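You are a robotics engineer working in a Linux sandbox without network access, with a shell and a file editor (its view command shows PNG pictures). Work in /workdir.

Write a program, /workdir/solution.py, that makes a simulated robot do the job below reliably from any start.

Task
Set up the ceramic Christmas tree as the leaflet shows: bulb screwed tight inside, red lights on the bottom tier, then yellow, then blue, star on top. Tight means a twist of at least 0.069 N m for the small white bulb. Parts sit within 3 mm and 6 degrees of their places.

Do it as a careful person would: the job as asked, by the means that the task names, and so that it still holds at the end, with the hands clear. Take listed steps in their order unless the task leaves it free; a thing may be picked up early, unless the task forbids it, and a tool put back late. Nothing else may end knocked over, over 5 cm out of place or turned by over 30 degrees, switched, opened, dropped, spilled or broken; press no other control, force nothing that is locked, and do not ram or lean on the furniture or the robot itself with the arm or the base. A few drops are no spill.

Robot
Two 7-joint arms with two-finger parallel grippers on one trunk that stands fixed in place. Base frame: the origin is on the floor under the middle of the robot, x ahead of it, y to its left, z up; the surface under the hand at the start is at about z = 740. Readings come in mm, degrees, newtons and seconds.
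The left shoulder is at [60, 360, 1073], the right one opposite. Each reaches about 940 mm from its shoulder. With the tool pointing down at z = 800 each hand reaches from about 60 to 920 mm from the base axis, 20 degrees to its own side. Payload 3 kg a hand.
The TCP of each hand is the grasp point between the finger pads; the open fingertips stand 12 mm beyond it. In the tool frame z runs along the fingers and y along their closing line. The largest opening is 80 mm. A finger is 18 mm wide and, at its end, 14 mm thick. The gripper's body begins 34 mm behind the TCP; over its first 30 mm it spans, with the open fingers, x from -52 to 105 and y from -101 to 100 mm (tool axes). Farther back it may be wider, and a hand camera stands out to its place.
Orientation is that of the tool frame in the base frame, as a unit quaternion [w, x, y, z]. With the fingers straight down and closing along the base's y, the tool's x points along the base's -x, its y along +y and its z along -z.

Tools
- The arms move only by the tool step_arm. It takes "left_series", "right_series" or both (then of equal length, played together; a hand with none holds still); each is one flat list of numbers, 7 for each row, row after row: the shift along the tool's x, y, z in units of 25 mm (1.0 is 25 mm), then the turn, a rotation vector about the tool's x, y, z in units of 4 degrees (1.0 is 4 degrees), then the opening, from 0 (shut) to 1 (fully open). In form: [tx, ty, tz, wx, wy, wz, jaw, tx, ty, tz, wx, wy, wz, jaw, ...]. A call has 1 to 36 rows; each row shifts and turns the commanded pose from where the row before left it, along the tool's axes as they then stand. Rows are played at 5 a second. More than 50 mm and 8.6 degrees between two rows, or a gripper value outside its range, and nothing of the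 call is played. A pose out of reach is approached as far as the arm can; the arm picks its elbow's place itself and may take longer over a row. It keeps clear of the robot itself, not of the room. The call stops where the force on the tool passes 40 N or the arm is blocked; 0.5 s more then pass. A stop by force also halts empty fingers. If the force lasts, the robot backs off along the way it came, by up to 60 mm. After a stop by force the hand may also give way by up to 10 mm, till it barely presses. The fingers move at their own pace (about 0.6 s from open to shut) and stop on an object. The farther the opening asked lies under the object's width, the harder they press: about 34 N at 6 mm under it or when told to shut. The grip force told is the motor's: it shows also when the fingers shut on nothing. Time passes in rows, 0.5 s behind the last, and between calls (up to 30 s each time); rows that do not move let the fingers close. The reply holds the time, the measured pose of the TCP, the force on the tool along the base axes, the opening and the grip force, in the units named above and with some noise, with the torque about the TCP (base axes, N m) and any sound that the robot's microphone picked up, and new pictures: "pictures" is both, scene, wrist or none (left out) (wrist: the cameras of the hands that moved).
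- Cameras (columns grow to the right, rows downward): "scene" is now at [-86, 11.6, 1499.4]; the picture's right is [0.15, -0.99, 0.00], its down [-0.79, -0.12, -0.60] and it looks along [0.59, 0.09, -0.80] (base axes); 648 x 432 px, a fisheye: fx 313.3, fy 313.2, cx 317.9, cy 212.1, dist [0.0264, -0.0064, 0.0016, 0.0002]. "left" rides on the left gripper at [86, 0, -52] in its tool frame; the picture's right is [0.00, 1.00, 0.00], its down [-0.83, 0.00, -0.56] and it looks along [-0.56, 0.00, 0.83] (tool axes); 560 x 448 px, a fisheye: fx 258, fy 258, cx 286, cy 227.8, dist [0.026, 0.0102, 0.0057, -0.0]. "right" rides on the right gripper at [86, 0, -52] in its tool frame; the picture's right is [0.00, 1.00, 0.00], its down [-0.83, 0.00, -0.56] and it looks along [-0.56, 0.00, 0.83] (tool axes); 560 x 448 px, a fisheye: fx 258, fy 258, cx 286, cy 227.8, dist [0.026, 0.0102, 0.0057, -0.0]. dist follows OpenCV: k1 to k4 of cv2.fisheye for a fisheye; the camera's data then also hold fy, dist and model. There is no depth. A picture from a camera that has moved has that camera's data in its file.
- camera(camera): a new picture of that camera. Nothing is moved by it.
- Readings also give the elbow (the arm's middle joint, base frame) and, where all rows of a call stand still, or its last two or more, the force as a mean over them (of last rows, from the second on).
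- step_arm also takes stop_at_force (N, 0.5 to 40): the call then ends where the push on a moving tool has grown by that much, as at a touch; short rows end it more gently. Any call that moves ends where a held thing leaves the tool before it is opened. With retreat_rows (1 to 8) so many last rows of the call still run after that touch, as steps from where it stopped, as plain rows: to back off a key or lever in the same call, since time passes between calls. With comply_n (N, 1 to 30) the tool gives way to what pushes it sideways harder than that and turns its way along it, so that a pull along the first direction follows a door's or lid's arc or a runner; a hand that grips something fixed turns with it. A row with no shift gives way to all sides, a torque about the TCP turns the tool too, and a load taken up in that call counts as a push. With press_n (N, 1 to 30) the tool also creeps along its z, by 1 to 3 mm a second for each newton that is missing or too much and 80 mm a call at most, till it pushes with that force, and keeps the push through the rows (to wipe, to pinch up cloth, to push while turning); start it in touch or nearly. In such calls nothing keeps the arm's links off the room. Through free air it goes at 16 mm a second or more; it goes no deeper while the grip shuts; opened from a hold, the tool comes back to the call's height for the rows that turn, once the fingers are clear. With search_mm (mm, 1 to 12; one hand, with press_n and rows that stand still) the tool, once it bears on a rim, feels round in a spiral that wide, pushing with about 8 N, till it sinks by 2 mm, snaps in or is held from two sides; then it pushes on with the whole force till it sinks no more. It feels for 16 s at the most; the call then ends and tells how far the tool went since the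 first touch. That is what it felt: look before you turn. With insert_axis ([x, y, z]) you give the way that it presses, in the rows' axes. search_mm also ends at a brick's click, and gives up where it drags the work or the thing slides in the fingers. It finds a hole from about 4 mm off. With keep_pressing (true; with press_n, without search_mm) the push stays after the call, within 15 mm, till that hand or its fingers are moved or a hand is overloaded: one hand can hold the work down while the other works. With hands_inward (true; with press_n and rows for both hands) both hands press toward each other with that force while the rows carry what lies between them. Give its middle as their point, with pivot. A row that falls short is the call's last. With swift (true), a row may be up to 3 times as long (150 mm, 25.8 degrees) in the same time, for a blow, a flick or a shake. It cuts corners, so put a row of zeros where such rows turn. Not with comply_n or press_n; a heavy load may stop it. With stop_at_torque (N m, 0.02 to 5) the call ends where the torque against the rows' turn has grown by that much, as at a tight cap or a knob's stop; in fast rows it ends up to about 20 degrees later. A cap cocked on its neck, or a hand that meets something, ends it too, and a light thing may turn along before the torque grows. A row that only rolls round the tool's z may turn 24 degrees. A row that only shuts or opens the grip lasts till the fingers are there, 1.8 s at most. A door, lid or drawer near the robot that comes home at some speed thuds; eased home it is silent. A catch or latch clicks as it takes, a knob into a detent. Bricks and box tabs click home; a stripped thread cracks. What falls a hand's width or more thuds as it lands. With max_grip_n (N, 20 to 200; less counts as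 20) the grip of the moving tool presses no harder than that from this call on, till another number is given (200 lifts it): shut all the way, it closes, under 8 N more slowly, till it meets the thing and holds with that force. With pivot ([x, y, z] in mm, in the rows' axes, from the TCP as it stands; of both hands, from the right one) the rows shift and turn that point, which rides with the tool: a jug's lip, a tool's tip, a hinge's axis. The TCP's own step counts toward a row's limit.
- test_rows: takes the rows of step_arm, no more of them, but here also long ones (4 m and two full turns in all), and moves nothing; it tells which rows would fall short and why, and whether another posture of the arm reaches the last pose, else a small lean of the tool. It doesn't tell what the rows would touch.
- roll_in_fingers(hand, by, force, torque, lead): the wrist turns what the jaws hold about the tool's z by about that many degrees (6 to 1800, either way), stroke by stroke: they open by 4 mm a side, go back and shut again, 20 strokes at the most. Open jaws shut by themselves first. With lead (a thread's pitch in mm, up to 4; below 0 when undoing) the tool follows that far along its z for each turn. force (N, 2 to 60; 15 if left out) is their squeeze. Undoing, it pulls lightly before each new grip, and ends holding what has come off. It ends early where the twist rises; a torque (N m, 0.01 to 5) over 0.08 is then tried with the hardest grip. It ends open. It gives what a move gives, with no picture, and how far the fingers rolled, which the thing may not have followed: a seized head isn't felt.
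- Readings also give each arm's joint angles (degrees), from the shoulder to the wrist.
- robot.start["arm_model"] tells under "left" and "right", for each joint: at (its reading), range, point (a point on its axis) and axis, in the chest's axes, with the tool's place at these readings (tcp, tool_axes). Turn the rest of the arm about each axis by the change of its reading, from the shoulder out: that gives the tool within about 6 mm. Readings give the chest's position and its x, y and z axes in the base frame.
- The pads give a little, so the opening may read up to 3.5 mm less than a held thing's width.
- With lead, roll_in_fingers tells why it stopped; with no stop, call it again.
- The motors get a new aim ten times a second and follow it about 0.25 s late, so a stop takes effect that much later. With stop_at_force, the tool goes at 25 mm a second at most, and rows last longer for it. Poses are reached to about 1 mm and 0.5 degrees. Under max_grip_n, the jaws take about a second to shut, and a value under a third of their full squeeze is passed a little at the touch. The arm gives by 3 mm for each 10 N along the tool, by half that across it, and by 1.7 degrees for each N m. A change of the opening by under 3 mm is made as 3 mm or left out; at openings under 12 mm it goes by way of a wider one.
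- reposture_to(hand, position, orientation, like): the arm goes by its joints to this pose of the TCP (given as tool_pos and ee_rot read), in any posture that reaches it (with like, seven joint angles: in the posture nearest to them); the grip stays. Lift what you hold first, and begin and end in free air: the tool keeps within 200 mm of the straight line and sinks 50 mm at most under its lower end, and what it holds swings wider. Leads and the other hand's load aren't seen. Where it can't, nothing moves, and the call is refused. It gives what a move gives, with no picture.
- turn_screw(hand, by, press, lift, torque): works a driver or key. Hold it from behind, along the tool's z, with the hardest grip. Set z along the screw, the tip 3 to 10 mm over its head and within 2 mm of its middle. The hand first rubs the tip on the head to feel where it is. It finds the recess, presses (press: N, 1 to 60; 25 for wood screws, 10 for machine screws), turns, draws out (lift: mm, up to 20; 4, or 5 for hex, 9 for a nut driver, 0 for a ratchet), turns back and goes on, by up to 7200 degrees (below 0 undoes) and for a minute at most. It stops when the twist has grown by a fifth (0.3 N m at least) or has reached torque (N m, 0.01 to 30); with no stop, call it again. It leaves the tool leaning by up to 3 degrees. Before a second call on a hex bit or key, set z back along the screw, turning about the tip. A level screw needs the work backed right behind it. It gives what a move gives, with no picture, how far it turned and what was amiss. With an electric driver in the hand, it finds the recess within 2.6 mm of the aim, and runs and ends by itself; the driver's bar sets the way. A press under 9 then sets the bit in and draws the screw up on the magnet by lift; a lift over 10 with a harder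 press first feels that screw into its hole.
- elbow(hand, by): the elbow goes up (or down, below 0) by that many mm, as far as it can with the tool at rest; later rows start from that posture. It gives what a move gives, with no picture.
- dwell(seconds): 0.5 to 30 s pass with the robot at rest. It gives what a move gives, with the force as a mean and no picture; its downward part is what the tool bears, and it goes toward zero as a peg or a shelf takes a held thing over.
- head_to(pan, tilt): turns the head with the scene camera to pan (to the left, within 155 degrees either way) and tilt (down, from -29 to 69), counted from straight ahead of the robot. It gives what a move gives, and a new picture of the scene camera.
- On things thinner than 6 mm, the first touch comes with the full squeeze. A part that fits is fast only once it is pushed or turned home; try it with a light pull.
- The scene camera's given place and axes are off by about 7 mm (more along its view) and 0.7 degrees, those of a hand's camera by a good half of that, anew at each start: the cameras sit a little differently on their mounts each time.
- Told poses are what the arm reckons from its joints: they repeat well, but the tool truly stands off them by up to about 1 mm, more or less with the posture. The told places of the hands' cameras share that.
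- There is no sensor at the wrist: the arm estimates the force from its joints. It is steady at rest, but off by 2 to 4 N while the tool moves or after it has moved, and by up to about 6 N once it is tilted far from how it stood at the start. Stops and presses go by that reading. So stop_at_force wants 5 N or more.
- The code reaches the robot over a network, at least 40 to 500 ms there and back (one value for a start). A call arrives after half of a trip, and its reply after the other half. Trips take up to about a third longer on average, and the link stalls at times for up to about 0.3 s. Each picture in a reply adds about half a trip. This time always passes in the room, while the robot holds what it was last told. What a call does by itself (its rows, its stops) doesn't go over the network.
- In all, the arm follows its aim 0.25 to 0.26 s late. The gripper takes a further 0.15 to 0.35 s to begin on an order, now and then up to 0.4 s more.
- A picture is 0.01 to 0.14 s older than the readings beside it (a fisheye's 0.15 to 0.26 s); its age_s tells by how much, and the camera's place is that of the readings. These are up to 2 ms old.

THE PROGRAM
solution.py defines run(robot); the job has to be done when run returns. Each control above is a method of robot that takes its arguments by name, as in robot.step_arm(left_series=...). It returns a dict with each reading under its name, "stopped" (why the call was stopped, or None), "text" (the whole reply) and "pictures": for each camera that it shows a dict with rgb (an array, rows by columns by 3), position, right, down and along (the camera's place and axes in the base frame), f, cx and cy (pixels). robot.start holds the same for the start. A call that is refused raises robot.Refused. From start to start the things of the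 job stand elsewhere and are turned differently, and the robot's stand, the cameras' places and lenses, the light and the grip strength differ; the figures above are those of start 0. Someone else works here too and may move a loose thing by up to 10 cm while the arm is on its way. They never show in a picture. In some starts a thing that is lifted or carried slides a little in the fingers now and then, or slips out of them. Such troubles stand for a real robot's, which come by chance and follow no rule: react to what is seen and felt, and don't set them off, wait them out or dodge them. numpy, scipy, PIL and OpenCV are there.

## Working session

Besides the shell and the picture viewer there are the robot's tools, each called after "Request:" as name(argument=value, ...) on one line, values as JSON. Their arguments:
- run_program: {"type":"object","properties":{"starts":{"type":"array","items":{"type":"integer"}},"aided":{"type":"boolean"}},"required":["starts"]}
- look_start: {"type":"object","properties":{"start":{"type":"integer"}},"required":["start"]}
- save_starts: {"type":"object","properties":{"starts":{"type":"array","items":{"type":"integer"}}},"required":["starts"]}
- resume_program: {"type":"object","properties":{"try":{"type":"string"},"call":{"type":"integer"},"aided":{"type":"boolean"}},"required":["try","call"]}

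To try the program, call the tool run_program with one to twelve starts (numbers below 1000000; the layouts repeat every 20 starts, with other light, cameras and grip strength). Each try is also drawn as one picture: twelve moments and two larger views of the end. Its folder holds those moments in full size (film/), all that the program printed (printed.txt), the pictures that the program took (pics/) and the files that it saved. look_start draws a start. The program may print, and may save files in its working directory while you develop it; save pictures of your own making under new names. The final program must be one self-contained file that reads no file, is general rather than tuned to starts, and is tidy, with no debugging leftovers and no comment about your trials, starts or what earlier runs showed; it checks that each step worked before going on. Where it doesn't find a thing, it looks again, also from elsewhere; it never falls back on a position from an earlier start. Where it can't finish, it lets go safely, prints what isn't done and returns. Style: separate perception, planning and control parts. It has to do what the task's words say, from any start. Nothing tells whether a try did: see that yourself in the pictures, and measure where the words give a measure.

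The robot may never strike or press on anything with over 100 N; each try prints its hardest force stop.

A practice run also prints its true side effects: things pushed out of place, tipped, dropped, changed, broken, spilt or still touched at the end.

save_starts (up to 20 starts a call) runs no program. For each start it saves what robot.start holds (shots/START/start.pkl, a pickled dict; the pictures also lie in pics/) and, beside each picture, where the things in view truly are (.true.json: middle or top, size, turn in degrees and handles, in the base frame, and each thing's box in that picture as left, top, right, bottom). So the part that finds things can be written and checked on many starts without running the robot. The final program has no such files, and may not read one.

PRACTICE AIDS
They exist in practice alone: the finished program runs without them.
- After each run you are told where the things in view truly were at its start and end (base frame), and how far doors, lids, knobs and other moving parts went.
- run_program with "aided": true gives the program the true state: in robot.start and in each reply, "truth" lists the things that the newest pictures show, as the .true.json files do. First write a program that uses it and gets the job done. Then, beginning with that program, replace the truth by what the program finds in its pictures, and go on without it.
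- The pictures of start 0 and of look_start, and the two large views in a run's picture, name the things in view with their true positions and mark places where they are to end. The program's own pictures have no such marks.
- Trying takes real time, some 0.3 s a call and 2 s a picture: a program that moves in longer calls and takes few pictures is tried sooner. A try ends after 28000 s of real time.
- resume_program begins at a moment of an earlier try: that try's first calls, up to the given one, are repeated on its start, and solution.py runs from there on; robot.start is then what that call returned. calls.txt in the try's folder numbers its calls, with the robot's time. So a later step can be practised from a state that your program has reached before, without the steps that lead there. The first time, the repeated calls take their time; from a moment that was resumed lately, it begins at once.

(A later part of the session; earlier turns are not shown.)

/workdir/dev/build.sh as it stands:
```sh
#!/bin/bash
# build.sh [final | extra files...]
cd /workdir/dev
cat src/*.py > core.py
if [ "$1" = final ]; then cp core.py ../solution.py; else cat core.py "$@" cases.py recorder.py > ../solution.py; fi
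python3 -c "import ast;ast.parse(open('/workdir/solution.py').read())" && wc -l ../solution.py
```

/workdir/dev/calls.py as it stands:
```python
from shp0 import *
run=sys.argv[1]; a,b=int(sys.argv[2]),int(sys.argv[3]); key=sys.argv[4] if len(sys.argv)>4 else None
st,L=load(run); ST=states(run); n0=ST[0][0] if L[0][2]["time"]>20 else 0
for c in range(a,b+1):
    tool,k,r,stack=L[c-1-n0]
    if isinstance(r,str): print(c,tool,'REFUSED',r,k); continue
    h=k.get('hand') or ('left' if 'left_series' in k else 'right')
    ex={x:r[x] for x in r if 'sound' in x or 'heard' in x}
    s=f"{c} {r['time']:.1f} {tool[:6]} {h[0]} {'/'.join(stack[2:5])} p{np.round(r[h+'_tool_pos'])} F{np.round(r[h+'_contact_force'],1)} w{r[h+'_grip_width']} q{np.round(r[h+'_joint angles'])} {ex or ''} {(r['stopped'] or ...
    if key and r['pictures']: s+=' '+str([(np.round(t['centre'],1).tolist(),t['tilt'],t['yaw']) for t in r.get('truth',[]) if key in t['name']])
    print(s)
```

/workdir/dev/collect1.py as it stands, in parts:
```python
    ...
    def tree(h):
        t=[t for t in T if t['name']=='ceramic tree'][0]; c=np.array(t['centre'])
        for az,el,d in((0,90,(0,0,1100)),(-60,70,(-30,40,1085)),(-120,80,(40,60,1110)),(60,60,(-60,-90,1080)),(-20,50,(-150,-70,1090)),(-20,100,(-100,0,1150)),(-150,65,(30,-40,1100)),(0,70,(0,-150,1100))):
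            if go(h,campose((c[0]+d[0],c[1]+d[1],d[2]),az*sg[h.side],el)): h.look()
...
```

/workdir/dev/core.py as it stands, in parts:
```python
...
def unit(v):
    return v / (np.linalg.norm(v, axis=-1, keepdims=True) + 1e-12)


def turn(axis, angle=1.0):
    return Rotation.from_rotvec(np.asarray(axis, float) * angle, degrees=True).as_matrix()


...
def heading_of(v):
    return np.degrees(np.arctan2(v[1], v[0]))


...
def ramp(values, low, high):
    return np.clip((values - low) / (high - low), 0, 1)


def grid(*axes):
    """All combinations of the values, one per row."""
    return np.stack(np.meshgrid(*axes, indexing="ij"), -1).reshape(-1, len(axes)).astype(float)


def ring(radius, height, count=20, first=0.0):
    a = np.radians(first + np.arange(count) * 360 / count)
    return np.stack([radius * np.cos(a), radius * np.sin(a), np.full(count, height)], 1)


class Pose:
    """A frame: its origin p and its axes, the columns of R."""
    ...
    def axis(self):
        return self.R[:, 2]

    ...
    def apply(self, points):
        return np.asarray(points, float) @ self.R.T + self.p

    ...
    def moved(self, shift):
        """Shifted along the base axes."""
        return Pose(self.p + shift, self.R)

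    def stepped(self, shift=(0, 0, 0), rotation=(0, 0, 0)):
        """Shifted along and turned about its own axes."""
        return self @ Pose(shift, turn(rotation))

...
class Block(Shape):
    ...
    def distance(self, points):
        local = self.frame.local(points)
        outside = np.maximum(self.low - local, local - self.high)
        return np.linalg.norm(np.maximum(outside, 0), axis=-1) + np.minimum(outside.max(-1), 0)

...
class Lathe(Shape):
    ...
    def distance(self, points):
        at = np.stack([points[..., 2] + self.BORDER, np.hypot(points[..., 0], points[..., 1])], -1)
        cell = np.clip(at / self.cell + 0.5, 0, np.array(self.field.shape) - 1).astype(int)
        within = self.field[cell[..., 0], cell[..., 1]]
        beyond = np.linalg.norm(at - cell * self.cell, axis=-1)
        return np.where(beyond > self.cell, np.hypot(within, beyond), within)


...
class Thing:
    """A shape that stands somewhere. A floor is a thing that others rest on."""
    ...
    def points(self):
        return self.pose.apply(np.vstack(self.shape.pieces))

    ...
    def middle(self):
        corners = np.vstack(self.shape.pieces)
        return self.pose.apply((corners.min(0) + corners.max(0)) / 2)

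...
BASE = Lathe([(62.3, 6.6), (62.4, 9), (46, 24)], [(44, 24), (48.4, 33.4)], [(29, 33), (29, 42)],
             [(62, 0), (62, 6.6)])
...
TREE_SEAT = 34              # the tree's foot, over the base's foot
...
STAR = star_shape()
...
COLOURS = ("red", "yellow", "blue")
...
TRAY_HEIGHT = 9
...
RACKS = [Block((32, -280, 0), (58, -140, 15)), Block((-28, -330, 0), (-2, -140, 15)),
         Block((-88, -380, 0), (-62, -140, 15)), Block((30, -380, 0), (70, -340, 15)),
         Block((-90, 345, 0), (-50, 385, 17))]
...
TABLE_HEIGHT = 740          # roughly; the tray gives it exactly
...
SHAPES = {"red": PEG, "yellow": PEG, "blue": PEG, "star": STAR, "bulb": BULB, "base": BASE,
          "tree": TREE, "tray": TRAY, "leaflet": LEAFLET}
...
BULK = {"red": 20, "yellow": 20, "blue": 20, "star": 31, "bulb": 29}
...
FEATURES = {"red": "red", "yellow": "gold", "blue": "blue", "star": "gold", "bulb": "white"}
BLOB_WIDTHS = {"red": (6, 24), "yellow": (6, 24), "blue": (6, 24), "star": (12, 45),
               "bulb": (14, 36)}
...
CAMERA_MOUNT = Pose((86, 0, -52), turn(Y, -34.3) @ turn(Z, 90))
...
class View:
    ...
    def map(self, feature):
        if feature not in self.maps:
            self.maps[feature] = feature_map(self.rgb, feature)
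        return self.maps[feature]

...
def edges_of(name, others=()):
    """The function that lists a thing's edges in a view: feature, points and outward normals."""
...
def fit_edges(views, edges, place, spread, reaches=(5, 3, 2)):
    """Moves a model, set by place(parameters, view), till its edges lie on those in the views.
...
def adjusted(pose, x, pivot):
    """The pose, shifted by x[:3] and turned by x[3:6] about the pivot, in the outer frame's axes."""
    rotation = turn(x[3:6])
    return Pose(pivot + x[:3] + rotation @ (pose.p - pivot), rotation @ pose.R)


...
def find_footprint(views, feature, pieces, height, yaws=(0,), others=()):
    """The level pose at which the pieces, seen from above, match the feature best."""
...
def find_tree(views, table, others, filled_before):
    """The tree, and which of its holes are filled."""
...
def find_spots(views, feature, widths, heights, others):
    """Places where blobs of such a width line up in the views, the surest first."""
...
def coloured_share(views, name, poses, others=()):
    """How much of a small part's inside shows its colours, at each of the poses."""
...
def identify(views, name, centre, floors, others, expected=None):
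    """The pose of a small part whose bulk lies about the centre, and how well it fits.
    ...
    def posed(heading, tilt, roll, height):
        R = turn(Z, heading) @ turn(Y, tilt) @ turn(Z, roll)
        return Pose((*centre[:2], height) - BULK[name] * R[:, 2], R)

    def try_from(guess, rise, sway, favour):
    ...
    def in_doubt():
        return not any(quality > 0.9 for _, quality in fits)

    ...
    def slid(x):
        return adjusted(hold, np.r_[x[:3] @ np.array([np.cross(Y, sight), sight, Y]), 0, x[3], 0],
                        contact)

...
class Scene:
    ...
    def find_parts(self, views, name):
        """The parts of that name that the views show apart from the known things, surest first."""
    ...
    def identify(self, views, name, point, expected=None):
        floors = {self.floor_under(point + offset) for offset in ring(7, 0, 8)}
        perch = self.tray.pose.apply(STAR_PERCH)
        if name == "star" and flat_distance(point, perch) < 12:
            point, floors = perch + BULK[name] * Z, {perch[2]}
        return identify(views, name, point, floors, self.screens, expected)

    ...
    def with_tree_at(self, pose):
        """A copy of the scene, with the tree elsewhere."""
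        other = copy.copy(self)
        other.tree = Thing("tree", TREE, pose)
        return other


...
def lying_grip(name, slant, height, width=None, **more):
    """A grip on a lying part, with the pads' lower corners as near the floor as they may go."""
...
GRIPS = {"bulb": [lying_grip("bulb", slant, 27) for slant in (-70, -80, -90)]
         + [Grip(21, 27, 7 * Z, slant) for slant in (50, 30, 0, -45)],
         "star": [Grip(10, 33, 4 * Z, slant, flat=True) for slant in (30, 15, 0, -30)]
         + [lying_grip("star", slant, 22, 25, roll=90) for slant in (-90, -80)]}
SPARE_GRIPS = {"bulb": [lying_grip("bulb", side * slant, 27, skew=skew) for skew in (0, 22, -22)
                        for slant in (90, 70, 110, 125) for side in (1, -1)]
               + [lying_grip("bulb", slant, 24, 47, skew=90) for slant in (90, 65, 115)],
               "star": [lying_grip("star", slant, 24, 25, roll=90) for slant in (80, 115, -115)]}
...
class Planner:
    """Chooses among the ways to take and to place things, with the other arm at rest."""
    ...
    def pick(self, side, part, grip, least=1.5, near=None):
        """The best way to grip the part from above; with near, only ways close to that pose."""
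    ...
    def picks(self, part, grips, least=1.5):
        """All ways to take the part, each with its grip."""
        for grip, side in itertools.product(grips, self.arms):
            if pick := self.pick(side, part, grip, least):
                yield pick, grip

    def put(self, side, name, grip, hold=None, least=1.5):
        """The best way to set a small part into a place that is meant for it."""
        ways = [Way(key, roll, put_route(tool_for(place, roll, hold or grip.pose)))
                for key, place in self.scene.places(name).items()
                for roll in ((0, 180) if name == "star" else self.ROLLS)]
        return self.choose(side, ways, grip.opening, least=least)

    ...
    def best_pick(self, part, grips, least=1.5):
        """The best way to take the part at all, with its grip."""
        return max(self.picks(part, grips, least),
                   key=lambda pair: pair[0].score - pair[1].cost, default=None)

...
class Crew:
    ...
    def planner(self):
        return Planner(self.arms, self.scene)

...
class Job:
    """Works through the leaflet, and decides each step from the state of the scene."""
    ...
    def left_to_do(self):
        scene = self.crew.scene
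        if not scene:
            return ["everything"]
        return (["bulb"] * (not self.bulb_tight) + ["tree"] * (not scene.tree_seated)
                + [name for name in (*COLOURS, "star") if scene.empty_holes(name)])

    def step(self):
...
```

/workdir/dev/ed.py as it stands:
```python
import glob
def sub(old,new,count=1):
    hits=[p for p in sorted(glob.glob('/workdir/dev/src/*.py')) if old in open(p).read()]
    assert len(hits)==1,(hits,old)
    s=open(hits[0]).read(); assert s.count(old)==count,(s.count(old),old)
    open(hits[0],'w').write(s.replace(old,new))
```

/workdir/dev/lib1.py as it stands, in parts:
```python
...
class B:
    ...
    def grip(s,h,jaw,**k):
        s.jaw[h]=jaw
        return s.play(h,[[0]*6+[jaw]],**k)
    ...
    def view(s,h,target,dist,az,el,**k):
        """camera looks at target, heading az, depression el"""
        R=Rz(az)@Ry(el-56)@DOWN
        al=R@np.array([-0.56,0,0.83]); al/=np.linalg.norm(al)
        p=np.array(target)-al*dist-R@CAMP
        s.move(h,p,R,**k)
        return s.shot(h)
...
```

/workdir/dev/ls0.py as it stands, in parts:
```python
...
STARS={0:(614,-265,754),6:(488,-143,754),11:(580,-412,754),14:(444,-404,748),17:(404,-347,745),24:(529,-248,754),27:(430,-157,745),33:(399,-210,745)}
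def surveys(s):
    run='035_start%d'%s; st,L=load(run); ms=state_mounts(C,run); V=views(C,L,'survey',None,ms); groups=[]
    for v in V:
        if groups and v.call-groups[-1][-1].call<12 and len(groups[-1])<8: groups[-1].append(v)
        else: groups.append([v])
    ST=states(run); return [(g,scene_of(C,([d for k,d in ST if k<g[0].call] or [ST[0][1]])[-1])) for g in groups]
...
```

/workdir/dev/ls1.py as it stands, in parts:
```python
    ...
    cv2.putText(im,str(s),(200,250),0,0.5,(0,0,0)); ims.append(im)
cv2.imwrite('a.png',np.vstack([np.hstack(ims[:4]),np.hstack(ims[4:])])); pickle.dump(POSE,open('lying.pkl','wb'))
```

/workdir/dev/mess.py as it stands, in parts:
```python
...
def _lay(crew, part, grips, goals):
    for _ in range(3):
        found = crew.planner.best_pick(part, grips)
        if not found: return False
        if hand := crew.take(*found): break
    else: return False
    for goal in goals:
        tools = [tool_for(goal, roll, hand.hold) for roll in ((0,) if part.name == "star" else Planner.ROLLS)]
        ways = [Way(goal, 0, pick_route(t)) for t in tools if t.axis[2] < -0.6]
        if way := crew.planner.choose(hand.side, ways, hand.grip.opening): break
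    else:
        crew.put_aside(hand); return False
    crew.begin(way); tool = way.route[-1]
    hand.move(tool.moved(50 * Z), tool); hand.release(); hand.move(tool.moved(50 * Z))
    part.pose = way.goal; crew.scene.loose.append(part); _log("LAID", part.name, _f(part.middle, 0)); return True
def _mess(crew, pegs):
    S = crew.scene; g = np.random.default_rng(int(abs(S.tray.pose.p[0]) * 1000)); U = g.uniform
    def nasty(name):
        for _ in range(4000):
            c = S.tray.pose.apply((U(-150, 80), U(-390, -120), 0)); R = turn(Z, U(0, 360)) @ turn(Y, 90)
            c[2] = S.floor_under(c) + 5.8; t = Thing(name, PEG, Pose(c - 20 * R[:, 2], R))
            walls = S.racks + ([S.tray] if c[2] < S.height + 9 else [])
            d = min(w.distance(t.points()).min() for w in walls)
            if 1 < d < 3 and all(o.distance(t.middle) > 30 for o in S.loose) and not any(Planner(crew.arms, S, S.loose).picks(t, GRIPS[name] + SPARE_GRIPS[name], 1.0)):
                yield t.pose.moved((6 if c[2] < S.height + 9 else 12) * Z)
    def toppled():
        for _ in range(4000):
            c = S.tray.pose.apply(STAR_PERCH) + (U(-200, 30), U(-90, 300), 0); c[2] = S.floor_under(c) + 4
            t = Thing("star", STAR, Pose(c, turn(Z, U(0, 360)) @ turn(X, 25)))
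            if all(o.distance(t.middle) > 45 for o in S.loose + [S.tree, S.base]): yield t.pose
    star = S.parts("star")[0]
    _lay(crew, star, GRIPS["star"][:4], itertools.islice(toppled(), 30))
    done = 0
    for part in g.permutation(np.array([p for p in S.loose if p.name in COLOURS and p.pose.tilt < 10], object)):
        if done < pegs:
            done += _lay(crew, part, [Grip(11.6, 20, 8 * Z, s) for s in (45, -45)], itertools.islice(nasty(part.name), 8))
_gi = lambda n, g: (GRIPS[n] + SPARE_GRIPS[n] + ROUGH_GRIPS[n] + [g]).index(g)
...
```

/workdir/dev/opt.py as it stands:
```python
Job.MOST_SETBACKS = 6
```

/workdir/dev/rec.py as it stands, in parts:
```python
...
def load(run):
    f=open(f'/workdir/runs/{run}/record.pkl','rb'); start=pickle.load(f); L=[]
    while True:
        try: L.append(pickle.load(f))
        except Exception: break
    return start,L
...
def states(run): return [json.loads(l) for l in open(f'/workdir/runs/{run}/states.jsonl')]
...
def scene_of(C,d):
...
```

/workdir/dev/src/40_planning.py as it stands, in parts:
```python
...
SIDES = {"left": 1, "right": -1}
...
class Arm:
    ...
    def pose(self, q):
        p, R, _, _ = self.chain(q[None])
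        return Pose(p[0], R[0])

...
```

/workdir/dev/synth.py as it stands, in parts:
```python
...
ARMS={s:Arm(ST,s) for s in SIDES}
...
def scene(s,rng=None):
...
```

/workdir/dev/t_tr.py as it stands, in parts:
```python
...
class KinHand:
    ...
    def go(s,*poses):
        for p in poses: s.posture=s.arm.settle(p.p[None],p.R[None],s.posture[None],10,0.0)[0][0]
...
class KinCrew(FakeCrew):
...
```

View /workdir/dev/a.png

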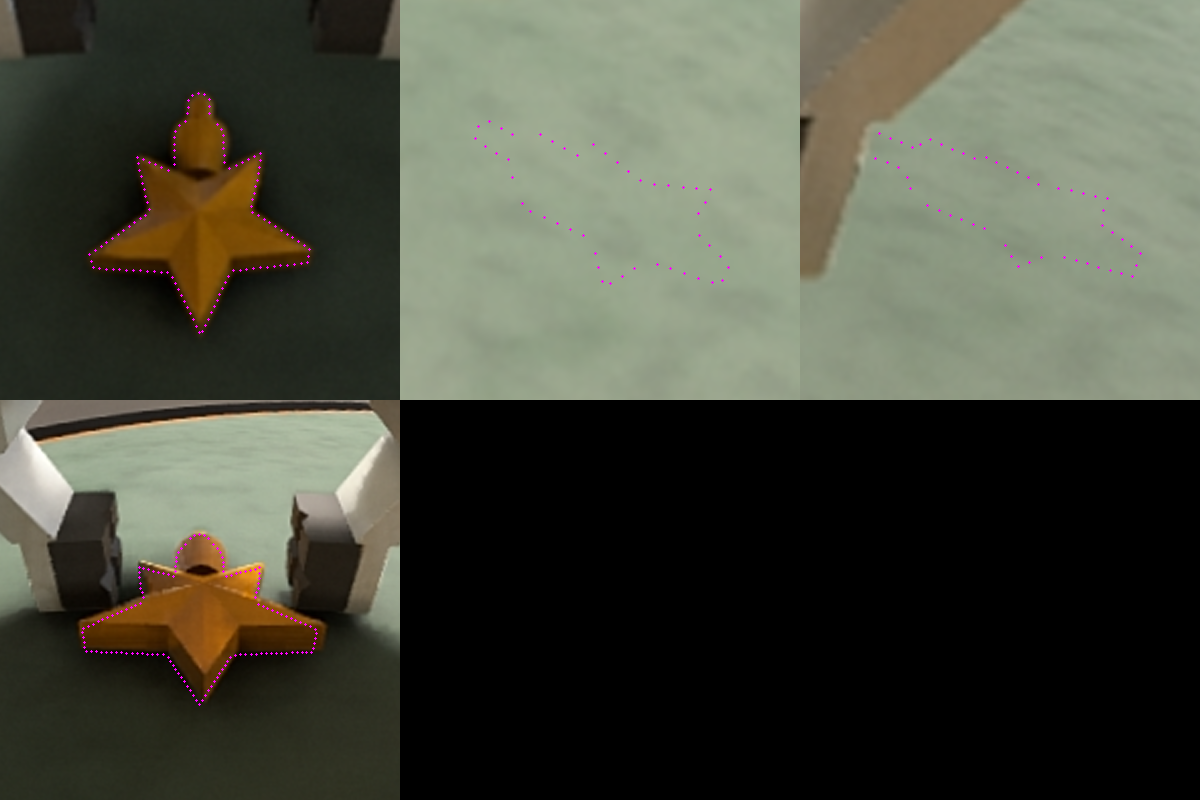

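```bash
cd /workdir/dev; export OMP_NUM_THREADS=1 OPENBLAS_NUM_THREADS=1; python3 calls.py 035_start33 1287 1289 | cut -c1-100; cat > ls3.py <<'E'
from synth import *
POSE=pickle.load(open('lying.pkl','rb'))
for s,(p,R) in POSE.items():
    S=scene_of(C,states('035_start%d'%s)[-1][1]); S.filled=set(range(12)); S.loose=[Thing('star',STAR,Pose(p,R))]; t=S.loose[0]; P=Planner(ARMS,S)
    out='%d tree %s '%(s,S.tree.pose.p.round())
    for slant in (-90,-75,-60,-50,-45,50,60):
        g=lying_grip('star',slant,39,39,roll=90); out+='| %d '%slant
        for side in SIDES:
            pk=P.pick(side,t,g); 
            puts=[Planner(ARMS,S.with_tree_at(S.tree.pose.stepped(rotation=a*Z))).put(side,'star',g) for a in range(0,180,30)]
            out+='%s%s/%d '%(side[0],'%.0f'%-pk.score if pk else '-',sum(map(bool,puts)))
    print(out)
E
python3 ls3.py
```

```text
1287 2820.9 step_a l call/play/move p[ 391. -211.  753.] F[-0.2  2.4  4.4] w33.8 q[  41.   49.   20.
1288 2822.5 step_a l call/play/set_opening p[ 391. -211.  753.] F[-0.1  1.9  5. ] w31.5 q[  41.   49
1289 2823.8 step_a l call/play/set_opening p[ 391. -211.  753.] F[0.1 2.4 4.6] w37.3 q[  41.   49.  
0 tree [551.  -6. 784.] | -90 l-/5 r-/5 | -75 l-/5 r-/6 | -60 l-/6 r-/5 | -50 l-/5 r-/5 | -45 l-/5 r-/4 | 50 l-/5 r-/5 | 60 l-/4 r-/4 
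6 tree [497.  99. 784.] | -90 l-/5 r-/6 | -75 l-/5 r-/6 | -60 l-/5 r-/4 | -50 l-/6 r-/4 | -45 l-/6 r-/4 | 50 l-/6 r-/4 | 60 l-/5 r-/4 
11 tree [491. -32. 783.] | -90 l-/5 r1/5 | -75 l-/5 r1/5 | -60 l-/5 r1/4 | -50 l-/5 r-/4 | -45 l-/6 r-/6 | 50 l-/4 r1/4 | 60 l-/4 r1/5 
14 tree [579. -16. 784.] | -90 l-/5 r-/6 | -75 l-/5 r-/6 | -60 l-/5 r-/4 | -50 l-/5 r-/4 | -45 l-/5 r-/4 | 50 l-/5 r-/4 | 60 l-/4 r-/4 
17 tree [502. -13. 784.] | -90 l-/5 r-/5 | -75 l-/5 r-/6 | -60 l-/5 r-/5 | -50 l-/5 r-/5 | -45 l-/6 r-/4 | 50 l-/4 r-/5 | 60 l-/4 r-/5 
24 tree [618.   5. 784.] | -90 l2/5 r3/5 | -75 l1/5 r-/6 | -60 l4/5 r5/4 | -50 l-/5 r-/5 | -45 l-/5 r-/5 | 50 l4/5 r3/5 | 60 l4/5 r3/3 
27 tree [516. 120. 784.] | -90 l-/5 r-/6 | -75 l-/5 r-/6 | -60 l-/5 r-/4 | -50 l-/6 r-/4 | -45 l-/6 r-/5 | 50 l-/6 r-/5 | 60 l-/5 r-/4 
33 tree [630. -28. 785.] | -90 l0/5 r-/5 | -75 l1/5 r-/5 | -60 l-/6 r-/5 | -50 l-/6 r-/5 | -45 l-/6 r-/5 | 50 l1/5 r-/5 | 60 l1/5 r-/5 
```

```bash
cd /workdir/dev; export OMP_NUM_THREADS=1 OPENBLAS_NUM_THREADS=1; python3 - <<'E'
from ed import sub
sub('''        return ramp(-cold - warm, 0.45, 0.85) * ramp(warm, -0.15, 0.05) * ramp(-warm, -1.1, -0.8)
''','''        depth = ramp(-cold - warm, *((0.45, 0.85) if name == "gold" else (0.3, 0.6)))
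        return depth * ramp(warm, -0.15, 0.05) * ramp(-warm, -1.1, -0.8)
''')
sub('''    def posed(heading, tilt, roll, height):
        R = turn(Z, heading) @ turn(Y, tilt) @ turn(Z, roll)
        return Pose((*centre[:2], height) - BULK[name] * R[:, 2], R)
''','''    def posed(heading, tilt, roll, height, dx=0, dy=0):
        R = turn(Z, heading) @ turn(Y, tilt) @ turn(Z, roll)
        return Pose((centre[0] + dx, centre[1] + dy, height) - BULK[name] * R[:, 2], R)

    def likeliest(*choices):
        guesses = grid(*choices)
        return guesses[coloured_share(views, name, [posed(*guess) for guess in guesses]).argmax()]
''')
sub('''    def consider(tilt, height, rise, sway, favour):
        angles = grid(np.arange(0, 360, 15) if tilt else [0], [tilt],
                      np.arange(0, 180, 15) if name == "star" else [0])
        best = angles[coloured_share(views, name, [posed(*a, height) for a in angles]).argmax()]
        if tilt == 90:
            spins = [0, 180] + [90, 270, 45, 135, 225, 315] * (favour > 0)
        else:
            spins = [0, 45, 90, 135] if name == "star" and not tilt else [0]
        for spin in spins:
            if spin in (0, 180) or not tilt or in_doubt():
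                try_from(posed(*best + (spin, 0, 0), height), rise, sway, favour)
''','''    def guesses(tilt, height, thorough):
        if name == "star" and tilt == 90:
            for arm in range(0, 360, 72):
                yield likeliest(range(arm, arm + 72, 12), [tilt], [90], [height], *[range(-6, 7, 3)] * 2)
            return
        heading, *rest = likeliest(range(0, 360, 15) if tilt else [0], [tilt],
                                   range(0, 180, 15) if name == "star" else [0], [height])
        if tilt == 90:
            spins = [0, 180] + [90, 270, 45, 135, 225, 315] * thorough
        else:
            spins = [0, 45, 90, 135] if name == "star" and not tilt else [0]
        for spin in spins:
            if spin in (0, 180) or not tilt or in_doubt():
                yield heading + spin, *rest

    def consider(tilt, height, rise, sway, favour):
        for guess in guesses(tilt, height, favour > 0):
            try_from(posed(*guess), rise, sway, favour)
''')
sub('''        found, parts = [], []
        for spot in find_spots(views, FEATURES[name], BLOB_WIDTHS[name],
                               self.height + np.arange(3, 250, 2), large):
''','''        spots = find_spots(views, FEATURES[name], BLOB_WIDTHS[name],
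                           self.height + np.arange(3, 250, 2), large)
        if name == "star":      # lying, it mirrors the light and may be as pale as the racks
            with contextlib.suppress(Setback):
                spots.append(find_footprint(views, "tan", [ring(14, 0)], self.height + 10,
                                            others=large + self.racks).p)
        found, parts = [], []
        for spot in spots:
''')
sub("best = (match[i, j], Pose((xs[i], ys[j], 0), turn(Z, yaw)))","best = (match[i, j], Pose((xs[i], ys[j], height), turn(Z, yaw)))")
sub('''"tray", pose.moved(top * Z), (5,''','''"tray", pose.moved(-12 * Z), (5,''')
sub('''"leaflet", pose.moved(table * Z),''','''"leaflet", pose.moved(-5 * Z),''')
sub('''"base", pose.moved((table + 5) * Z),''','''"base", pose.moved(-15 * Z),''')
sub('''"tree", rough.moved((table + 20) * Z),''','''"tree", rough.moved(-15 * Z),''')
sub('''    top = TABLE_HEIGHT + TRAY_HEIGHT
    pose = find_footprint(views, "tan", [rack.pieces[0] for rack in RACKS], top + 12,
                          range(0, 360, 2))
''','''    pose = find_footprint(views, "tan", [rack.pieces[0] for rack in RACKS],
                          TABLE_HEIGHT + TRAY_HEIGHT + 12, range(0, 360, 2))
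''')
sub('''    """The level pose at which the pieces, seen from above, match the feature best."""''','''    """The level pose at that height where the pieces, seen from above, match the feature best."""''')
sub("import collections\n","import collections\nimport contextlib\n")
E
./build.sh devlog.py opt.py; cat > ls4.py <<'E'
from ls0 import *
from core import *
for s in map(int,sys.argv[1:]):
    G=surveys(s); c=np.array(STARS[s],float)
    for k,(g,S) in enumerate(G):
        if len(g)<8 or k not in (0,1,2,len(G)//2,len(G)-3,len(G)-1): continue
        t0=time.time(); Q=[]; S.loose=[]; S.held=[]
        S.tree,S.filled=find_tree(g,S.height,[S.leaflet],S.filled)
        if S.tree_up: S.base=Thing("base", BASE, S.tree.pose.stepped(-TREE_SEAT * Z))
        idn=S.identify
        def w(*a):
            r=idn(*a); Q.append(round(r[1],2)); return r
        S.identify=w; ps=S.find_parts(g,'star')
        print(s,k,[(p.middle.round(1).tolist(),round(p.pose.tilt),round(heading_of(p.pose.axis))) for p in ps[:1]],c,[float(q) for q in sorted(Q)[::-1][:4]],'%.0fs'%(time.time()-t0),flush=True)
E
(python3 ls4.py 0 6 11 14 > o1.txt 2>&1 & python3 ls4.py 17 24 27 33 > o2.txt 2>&1; wait); cat o1.txt o2.txt
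```

```text
2408 ../solution.py
0 0 [([639.1, -331.6, 777.5], 0, -110)] [ 614. -265.  754.] [0.81, 0.69, 0.58, 0.51] 28s
0 1 [([613.6, -266.4, 752.8], 92, -94)] [ 614. -265.  754.] [0.8, 0.57, 0.54, 0.53] 28s
0 2 [([614.6, -266.8, 753.1], 94, -98)] [ 614. -265.  754.] [0.73, 0.68, 0.57, 0.48] 32s
0 6 [([613.1, -265.9, 752.9], 93, -94)] [ 614. -265.  754.] [0.84, 0.45, 0.3] 15s
0 9 [([616.3, -264.3, 752.7], 91, -103)] [ 614. -265.  754.] [0.82, 0.52] 9s
6 0 [([656.6, -283.9, 779.8], 0, -121)] [ 488. -143.  754.] [0.82, 0.46, 0.44, 0.3] 24s
6 1 [([488.2, -149.5, 754.0], 93, -64)] [ 488. -143.  754.] [0.78, 0.78, 0.32, 0.32] 27s
6 2 [([488.4, -150.1, 753.4], 92, -65)] [ 488. -143.  754.] [0.79, 0.79, 0.34, 0.34] 27s
6 14 [([489.0, -147.4, 753.3], 92, -63)] [ 488. -143.  754.] [0.79, 0.79, 0.3] 20s
6 26 [([487.3, -143.6, 753.5], 91, -61)] [ 488. -143.  754.] [0.79, 0.78, 0.34] 20s
11 0 [([640.6, -381.9, 779.2], 0, 166)] [ 580. -412.  754.] [0.78, 0.64, 0.52, 0.45] 23s
11 1 [([581.9, -410.2, 753.4], 90, 69)] [ 580. -412.  754.] [0.83, 0.83, 0.67, 0.4] 22s
11 2 [([584.2, -412.0, 753.5], 91, 71)] [ 580. -412.  754.] [0.82, 0.82, 0.65, 0.39] 28s
11 5 [([581.5, -412.5, 753.0], 90, 77)] [ 580. -412.  754.] [0.8, 0.8, 0.64] 18s
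11 8 [([581.5, -411.6, 753.5], 91, 77)] [ 580. -412.  754.] [0.76, 0.66, 0.39] 18s
11 10 [([581.0, -412.7, 753.5], 91, 78)] [ 580. -412.  754.] [0.77, 0.66, 0.4] 18s
14 0 [([641.2, -378.8, 779.2], 0, 136)] [ 444. -404.  748.] [0.8, 0.62, 0.52, 0.51] 26s
14 1 [([443.0, -404.9, 746.1], 91, 127)] [ 444. -404.  748.] [0.9, 0.88, 0.55, 0.52] 27s
14 2 [([443.8, -404.4, 746.5], 91, 128)] [ 444. -404.  748.] [0.91, 0.91, 0.55, 0.53] 30s
14 5 [([443.5, -404.5, 746.0], 90, 127)] [ 444. -404.  748.] [0.9, 0.83] 14s
14 8 [([443.3, -404.7, 745.5], 90, 128)] [ 444. -404.  748.] [0.91, 0.91] 14s
14 10 [([443.6, -404.7, 745.6], 90, 128)] [ 444. -404.  748.] [0.92, 0.9] 14s
17 0 [([651.6, -372.9, 778.1], 0, 144)] [ 404. -347.  745.] [0.88, 0.6, 0.55, 0.49] 24s
17 1 [([517.5, -445.5, 745.0], 88, -154)] [ 404. -347.  745.] [0.83, 0.8, 0.58, 0.58] 28s
17 2 [([517.6, -446.1, 744.8], 89, -155)] [ 404. -347.  745.] [0.83, 0.81, 0.67, 0.57] 29s
17 5 [([517.4, -445.7, 745.2], 88, -154)] [ 404. -347.  745.] [0.8, 0.77] 13s
17 8 [([517.7, -445.9, 744.5], 89, -154)] [ 404. -347.  745.] [0.81, 0.8] 13s
17 10 [([529.9, -448.4, 745.0], 90, 164)] [ 404. -347.  745.] [0.8, 0.77] 14s
24 0 [([697.1, -354.3, 780.3], 0, -73)] [ 529. -248.  754.] [0.87, 0.82, 0.56, 0.52] 23s
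24 1 [([529.4, -252.7, 753.5], 91, -38)] [ 529. -248.  754.] [0.79, 0.79, 0.49, 0.48] 25s
24 2 [([529.2, -251.7, 754.0], 92, -39)] [ 529. -248.  754.] [0.81, 0.8, 0.49, 0.48] 25s
24 8 [([529.0, -249.1, 753.3], 91, -39)] [ 529. -248.  754.] [0.79, 0.79, 0.45] 17s
24 14 [([528.4, -248.7, 753.5], 92, -39)] [ 529. -248.  754.] [0.83, 0.8] 15s
27 0 [([648.8, -257.1, 779.9], 0, -102)] [ 430. -157.  745.] [0.85, 0.44, 0.38, 0.37] 22s
27 1 [([429.8, -157.9, 745.3], 91, -151)] [ 430. -157.  745.] [0.84, 0.83, 0.35, 0.3] 26s
27 2 [([429.5, -157.7, 745.4], 90, -151)] [ 430. -157.  745.] [0.83, 0.82, 0.42, 0.35] 28s
27 19 [([429.5, -157.6, 745.6], 91, -151)] [ 430. -157.  745.] [0.85, 0.85] 16s
33 0 [([640.0, -331.9, 778.0], 0, -125)] [ 399. -210.  745.] [0.8, 0.49, 0.47, 0.46] 25s
33 1 [([404.0, -92.2, 744.3], 91, 126)] [ 399. -210.  745.] [0.85, 0.85, 0.51, 0.38] 26s
33 2 [([402.9, -91.7, 744.7], 91, 127)] [ 399. -210.  745.] [0.84, 0.84, 0.47, 0.35] 29s
33 13 [([403.1, -91.7, 745.3], 91, 127)] [ 399. -210.  745.] [0.76, 0.76] 18s
33 23 [([399.1, -210.9, 744.6], 90, 1)] [ 399. -210.  745.] [0.85, 0.85] 18s
```

```bash
cd /workdir/dev; export OMP_NUM_THREADS=1 OPENBLAS_NUM_THREADS=1; cat > ls5.py <<'E'
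from ls0 import *
from core import *
for s in map(int,sys.argv[1:]):
    G=surveys(s); A=[];B=[]
    for k,(g,S) in enumerate(G):
        if len(g)<8 or k not in (0,1,len(G)-1): continue
        S.loose=[]; S.held=[]
        S.tree,S.filled=find_tree(g,S.height,[S.leaflet],S.filled)
        if S.tree_up: S.base=Thing("base", BASE, S.tree.pose.stepped(-TREE_SEAT * Z))
        idn=S.identify; Q=[]
        def w(v,n,p):
            r=idn(v,n,p); Q.append((p,r[1],idn(v,'yellow',p)[1])); return r
        S.identify=w; ps=S.find_parts(g,'star')
        for p,a,b in Q: (A if ps[0].distance(p)<8 else B).append('%.2f/%.2f'%(a,b))
    print(s,'star',*A,'\n   other',*B,flush=True)
E
(python3 ls5.py 0 6 11 14 > o1.txt 2>&1 & python3 ls5.py 17 24 27 33 > o2.txt 2>&1; wait); cat o1.txt o2.txt
```

```text
0 star 0.81/0.76 0.80/0.77 
   other 0.51/0.83 0.58/0.85 0.69/0.95 0.35/0.83 0.47/0.03 0.54/0.79 0.57/0.81 0.52/0.97 0.34/0.83 0.53/0.03
6 star 0.82/0.62 0.78/0.74 0.78/0.76 
   other 0.26/0.69 0.25/0.75 0.44/0.69 0.30/0.66 0.46/0.03 0.29/0.64 0.20/0.89 0.32/0.76 0.32/0.72
11 star 0.78/0.68 0.83/0.41 0.83/0.70 0.40/0.24 0.77/0.70 
   other 0.64/0.82 0.29/0.80 0.43/0.82 0.52/0.72 0.45/0.03 0.39/0.78 0.67/0.82 0.40/0.82 0.66/0.84
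14 star 0.80/0.70 0.90/0.75 0.88/0.76 0.90/0.80 0.92/0.77 
   other 0.52/0.80 0.41/0.77 0.62/0.86 0.51/0.77 0.41/0.03 0.55/0.82 0.52/0.76 0.24/0.84 0.22/0.86
17 star 0.88/0.70 0.80/0.78 0.83/0.77 0.77/0.64 0.80/0.74 
   other 0.49/0.66 0.31/0.75 0.55/0.74 0.60/0.87 0.41/0.03 0.58/0.68 0.49/0.69 0.40/0.75 0.58/0.84
24 star 0.87/0.64 0.79/0.68 0.79/0.69 
   other 0.56/0.79 0.52/0.68 0.34/0.68 0.39/0.73 0.82/0.73 0.27/0.88 0.25/0.89 0.48/0.68 0.49/0.73
27 star 0.85/0.69 0.84/0.62 0.83/0.67 
   other 0.27/0.69 0.38/0.81 0.37/0.72 0.36/0.89 0.44/0.03 0.29/0.71 0.27/0.83 0.35/0.86 0.30/0.86
33 star 0.80/0.69 0.85/0.52 0.85/0.51 
   other 0.47/0.81 0.46/0.71 0.49/0.62 0.39/0.65 0.41/0.03 0.25/0.80 0.38/0.77 0.51/0.67
```

```bash
cd /workdir/dev; export OMP_NUM_THREADS=1 OPENBLAS_NUM_THREADS=1; python3 - <<'E'
from ed import sub
sub('''            part = Thing(name, SHAPES[name], pose)
            if quality > 0.45 and''','''            if name == "star" and quality < max(0.55, self.identify(open_views, "yellow", spot)[1] - 0.08):
                continue
            part = Thing(name, SHAPES[name], pose)
            if quality > 0.45 and''')
sub('''         + [lying_grip("star", slant, 22, 25, roll=90) for slant in (-90, -80)]}''',
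'''         + [lying_grip("star", slant, height, width, roll=90)
            for height, width in ((40, 39), (22, 33)) for slant in (-75, -90, -60)]}''')
sub('''"star": [lying_grip("star", slant, 24, 25, roll=90) for slant in (80, 115, -115)]}''',
'''"star": [lying_grip("star", slant, 40, 39, roll=90) for slant in (90, 65, 115, -115)]}''')
sub('''        grip = lying_grip(name, slant, points[:, 2].max() / 2, skew=skew, roll=90 * (name == "star"))
        grip.pose = grip.pose.moved(shift * X)
        span = 2 * np.abs(grip.pose.apply(points)[:, 1]).max()
        grip.widths, grip.opening = (grip.widths[0], span + 3), span + 8
''','''        grip = lying_grip(name, slant, BULK[name], skew=skew, roll=90 * (name == "star"))
        along, across, _ = grip.pose.moved(shift * X).apply(points).T
        first, last = np.sort(across[np.abs(along) < 16])[[0, -1]]
        grip.pose = grip.pose.moved((shift, -(first + last) / 2, 0))
        grip.widths, grip.opening = (grip.widths[0], last - first + 5), last - first + 9
''')
sub('''    """Grips at any skew round the middle of a lying part, which may turn as the fingers close."""''',
'''    """Grips at any skew round the bulk of a lying part, which may turn as the fingers close."""''')
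sub('''        return adjusted(hold, np.r_[x[:3] @ np.array([np.cross(Y, sight), sight, Y]), 0, x[3], 0],
                        contact)

    contact = hold.apply(height * Z)
    sight = unit(contact - CAMERA_MOUNT.p)
    x, quality = fit_edges(views, edges_of(name, others), lambda x, view: view.tool @ slid(x),
                           (3, 0.5, 0.3, 1), reaches_for''','''        return adjusted(hold, np.r_[x[:3] @ shifts, x[3:] @ swivels], contact)

    contact = hold.apply(height * Z)
    sight = unit(contact - CAMERA_MOUNT.p)
    shifts = np.array([np.cross(Y, sight), sight, Y])
    swivels = np.array([Y, hold.R[:, 1] * (1, 0, 1) * (name == "star")])    # held by its points
    x, quality = fit_edges(views, edges_of(name, others), lambda x, view: view.tool @ slid(x),
                           (3, 0.5, 0.3, 1, 3), reaches_for''')
sub('''        seen_end_on = part.name in COLOURS and part.pose.tilt > 45''','''        seen_end_on = part.name != "bulb" and part.pose.tilt > 45''')
E
./build.sh devlog.py opt.py; cat > ls6.py <<'E'
from t_rand import *
POSE=pickle.load(open('lying.pkl','rb'))
for s in map(int,sys.argv[1:]):
    p,R=POSE[s]
    S=scene_of(C,states('035_start%d'%s)[-1][1]); S.filled=set(range(12)); S.loose=[Thing('star',STAR,Pose(p,R))]; S.bulb_in=True
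    J=Job.__new__(Job); J.crew=KinCrew(S); J.base_checked=J.bulb_tight=True; t0=time.time()
    try:
        for _ in range(8):
            if J.left_to_do(): J.step()
    except Setback as e: print(e)
    print(s,J.crew.log,'%.0fs'%(time.time()-t0),flush=True)
E
(python3 ls6.py 0 6 11 14 > o1.txt 2>&1; python3 t_rand.py 107 108 114 115 145 >> o1.txt 2>&1 )&  (python3 ls6.py 17 24 27 33 > o2.txt 2>&1;  python3 t_rand.py 147 174 185 201 205 >> o2.txt 2>&1); wait; cat o1.txt o2.txt
```

```text
2413 ../solution.py
0  sR65(6 ASIDE230) sL5(0,1) 4s
6  sR138(0 ASIDE96) sL5(0,1) 7s
11  sR4(1,1) 0s
14  sR129(0 ASIDE166) sL4(0,1) 7s
107 [ 0 33  5  3  1] slowest 0.3 asides 3 trees 1  27s
108 [ 0 35  8  5] slowest 0.5 asides 4 trees 1  32s
114 [ 0 27 10  8  1] slowest 0.5 asides 3 trees 3  37s
115 [ 0 34 13  2] slowest 0.5 asides 4 trees 2  40s
145 [ 0 25  9  5] slowest 0.3 asides 2 trees 1  26s
17  sR134(1 ASIDE688) sR4(0,0) 5s
24  sL4(1,3) 1s
27  sL8(0,1) 1s
33  sL4(1,1) 0s
147 [ 0 31  3  4  2] slowest 0.7 asides 2 trees 1  28s
174 [ 0 26 13  7] slowest 0.5 asides 4 trees 4  40s
185 [ 0 25 10  6] slowest 0.5 asides 1 trees 1  26s
201 [ 0 36  3  6] slowest 0.4 asides 3 trees 2  37s
205 [ 0 31 10  7] slowest 0.3 asides 3 trees 3  32s
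```

```bash
cd /workdir/runs; grep -c "LAID [ryb]" 035_*/log.txt | tr '\n' ' '; for s in 0 6 11 14 17 24 27 33; do awk -v s=$s '/TAKE/{p=0; g=substr($6,2)+0; if(g>=8 && $4!="star" && $4!="bulb" && g!=237 && $8!="t0") {p=1; printf "\n%s %s %s %s %s:", s,$4,$6,$7,$8}} p&&/grasp/{printf " %s",$4} p&&/!!/{printf " [%s]",substr($0,15,38)} p&&/ASIDE/{printf " A"} /SURVEY/{p=0}' 035_start$s/log.txt; done | cut -c1-120
```

```text
035_start0/log.txt:0 035_start11/log.txt:0 035_start14/log.txt:0 035_start17/log.txt:0 035_start24/log.txt:0 035_start27/log.txt:0 035_start33/log.txt:0 035_start6/log.txt:0 
0 yellow g63 (614,-268,753) t90: w35.1
0 yellow g64 (613,-276,754) t90: [the fingers met something at the yello]
6 yellow g47 (489,-150,754) t90: [the fingers met something at the yello]
6 yellow g55 (488,-149,754) t90:
6 yellow g47 (489,-150,754) t90:
6 yellow g47 (489,-149,754) t90:
6 yellow g47 (490,-149,754) t90:
6 yellow g63 (492,-156,756) t90: [the fingers met something at the yello]
6 yellow g47 (489,-148,754) t90:
6 yellow g48 (489,-144,754) t90:
6 yellow g31 (492,-151,756) t90: [the fingers met something at the yello]
6 yellow g48 (488,-144,754) t90: [the fingers met something at the yello]
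6 yellow g55 (488,-145,754) t90: [the fingers met something at the yello]
11 yellow g14 (581,-412,753) t93: [the fingers met something at the yello]
11 yellow g19 (582,-411,755) t90:
11 yellow g19 (582,-410,755) t90:
11 yellow g19 (582,-411,755) t90:
11 yellow g10 (579,-407,756) t91: [the fingers met something at the yello]
11 yellow g19 (581,-410,755) t90:
11 yellow g17 (579,-407,756) t91: [the fingers met something at the yello]
11 yellow g19 (581,-411,755) t90:
11 yellow g62 (579,-407,756) t91: [the fingers met something at the yello]
11 yellow g19 (581,-411,755) t90:
11 yellow g10 (578,-408,756) t91: [the fingers met something at the yello]
17 red g101 (747,-145,746) t91: w10.9 A
17 yellow g87 (747,-222,745) t90: w10.9 A
17 blue g36 (738,-80,746) t91: w10.9 A
24 yellow g62 (536,-259,755) t90: [the fingers met something at the yello]
24 yellow g67 (531,-253,754) t90:
24 yellow g219 (539,-259,755) t90: [the fingers met something at the yello]
24 yellow g220 (539,-259,756) t91: [the fingers met something at the yello]
24 yellow g221 (538,-256,755) t90: [the fingers met something at the yello]
24 yellow g136 (537,-255,755) t90: [the fingers met something at the yello]
27 yellow g66 (428,-159,746) t90:
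27 yellow g51 (429,-162,747) t90: [the fingers didn't get hold of the yel]
```

```bash
cd /workdir/dev; python3 - <<'E'
s=open('mess.py').read()
s=s.replace("(6 if c[2] < S.height + 9 else 12) * Z","(14 if c[2] < S.height + 9 else 20) * Z")
s=s.replace("for s in (45, -45)], itertools.islice(nasty(part.name), 8))","for s in (48, -48)], itertools.islice(nasty(part.name), 12))")
s=s.replace("found = crew.planner.best_pick(part, grips)","found = max(((p, g) for p, g in crew.planner.picks(part, grips) if p.side == 'right'), key=lambda x: x[0].score, default=None)")
s=s.replace("    done = 0\n","    done = tried = 0\n").replace("        if done < pegs:\n","        if done < pegs and tried < 7:\n            tried += 1\n")
open('mess.py','w').write(s)
E
export OMP_NUM_THREADS=1 OPENBLAS_NUM_THREADS=1; ./build.sh devlog.py mess.py; cat > x4.py <<'E'
from t_tr import *
src=open('mess.py').read(); src=src[:src.index('_gi =')]
_log=print; _f=lambda x,d:np.round(x,d)
exec(src)
KinHand.move=lambda s,*p,**k:s.go(*p)
def rel(s): s.load=None
KinHand.release=rel
for s in (1,5):
    c=KinCrew(scene(s)); _mess(c,3); print(c.log)
E
timeout 500 python3 x4.py
```

```text
2461 ../solution.py
LAID star [ 500. -114.  778.]Traceback (most recent call last):
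  File "/workdir/dev/x4.py", line 9, in <module>
    c=KinCrew(scene(s)); _mess(c,3); print(c.log)
                         ~~~~~^^^^^
  File "<string>", line 39, in _mess
  File "<string>", line 7, in _lay
  File "/workdir/dev/t_tr.py", line 20, in take
    return super().take(pick,grip)
           ~~~~~~~~~~~~^^^^^^^^^^^
  File "/workdir/dev/t_plan.py", line 8, in take
    s.log+=' %s%s%d(%.0f'%(p.name[0]+('u' if p.name=='bulb' else ''),pick.side[0].upper(),(GRIPS[p.name]+SPARE_GRIPS[p.name]+ROUGH_GRIPS[p.name]).index(grip),-pick.score); return h
                                                                                          ~~~~~~~~~~~~~~~~~~~~~~~~~~~~~~~~~~~~~~~~~~~~~~~~~~~~~~~~~~~~~^^^^^^
ValueError: <core.Grip object at 0x7f49f2f78350> is not in list
```

```bash
cd /workdir/dev; export OMP_NUM_THREADS=1 OPENBLAS_NUM_THREADS=1; sed -i 's/+ROUGH_GRIPS\[p.name\])/+ROUGH_GRIPS[p.name]+[grip])/' t_plan.py; timeout 550 python3 x4.py
```

```text
LAID star [ 500. -114.  778.]
 sR2(0 yR237(2 ASIDE283) rR237(0 ASIDE309) bR237(1 ASIDE117) bR237(4 ASIDE311) yR237(0 ASIDE162) bR237(2 ASIDE391)
LAID star [ 581. -284.  778.]
LAID red [ 537. -233.  775.]
LAID blue [ 540. -194.  775.]
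 sR2(0 yR237(0 ASIDE225) bR237(2 ASIDE355) rR237(5 bR237(0 rR237(1 ASIDE28)
```

```bash
cd /workdir/dev; export OMP_NUM_THREADS=1 OPENBLAS_NUM_THREADS=1; python3 - <<'E'
s=open('mess.py').read()
s=s.replace(" and not any(Planner(crew.arms, S, S.loose).picks(t, GRIPS[name] + SPARE_GRIPS[name], 1.0))"," and 0.35 < abs(t.pose.axis[0]) < 0.85")
s=s.replace("nasty(part.name), 12)","nasty(part.name), 150)").replace("range(4000)","range(20000)")
open('mess.py','w').write(s)
E
timeout 550 python3 x4.py; ./build.sh devlog.py mess.py
```

```text
LAID star [ 500. -114.  778.]
LAID yellow [ 608. -172.  775.]
LAID red [ 670. -197.  775.]
LAID blue [664. -93. 775.]
 sR2(0 yR237(2 rR237(0 bR237(1
LAID star [ 581. -284.  778.]
LAID yellow [536. -41. 775.]
LAID blue [ 542. -245.  775.]
LAID red [ 540. -194.  775.]
 sR2(0 yR237(0 bR237(2 rR237(5
2461 ../solution.py
```

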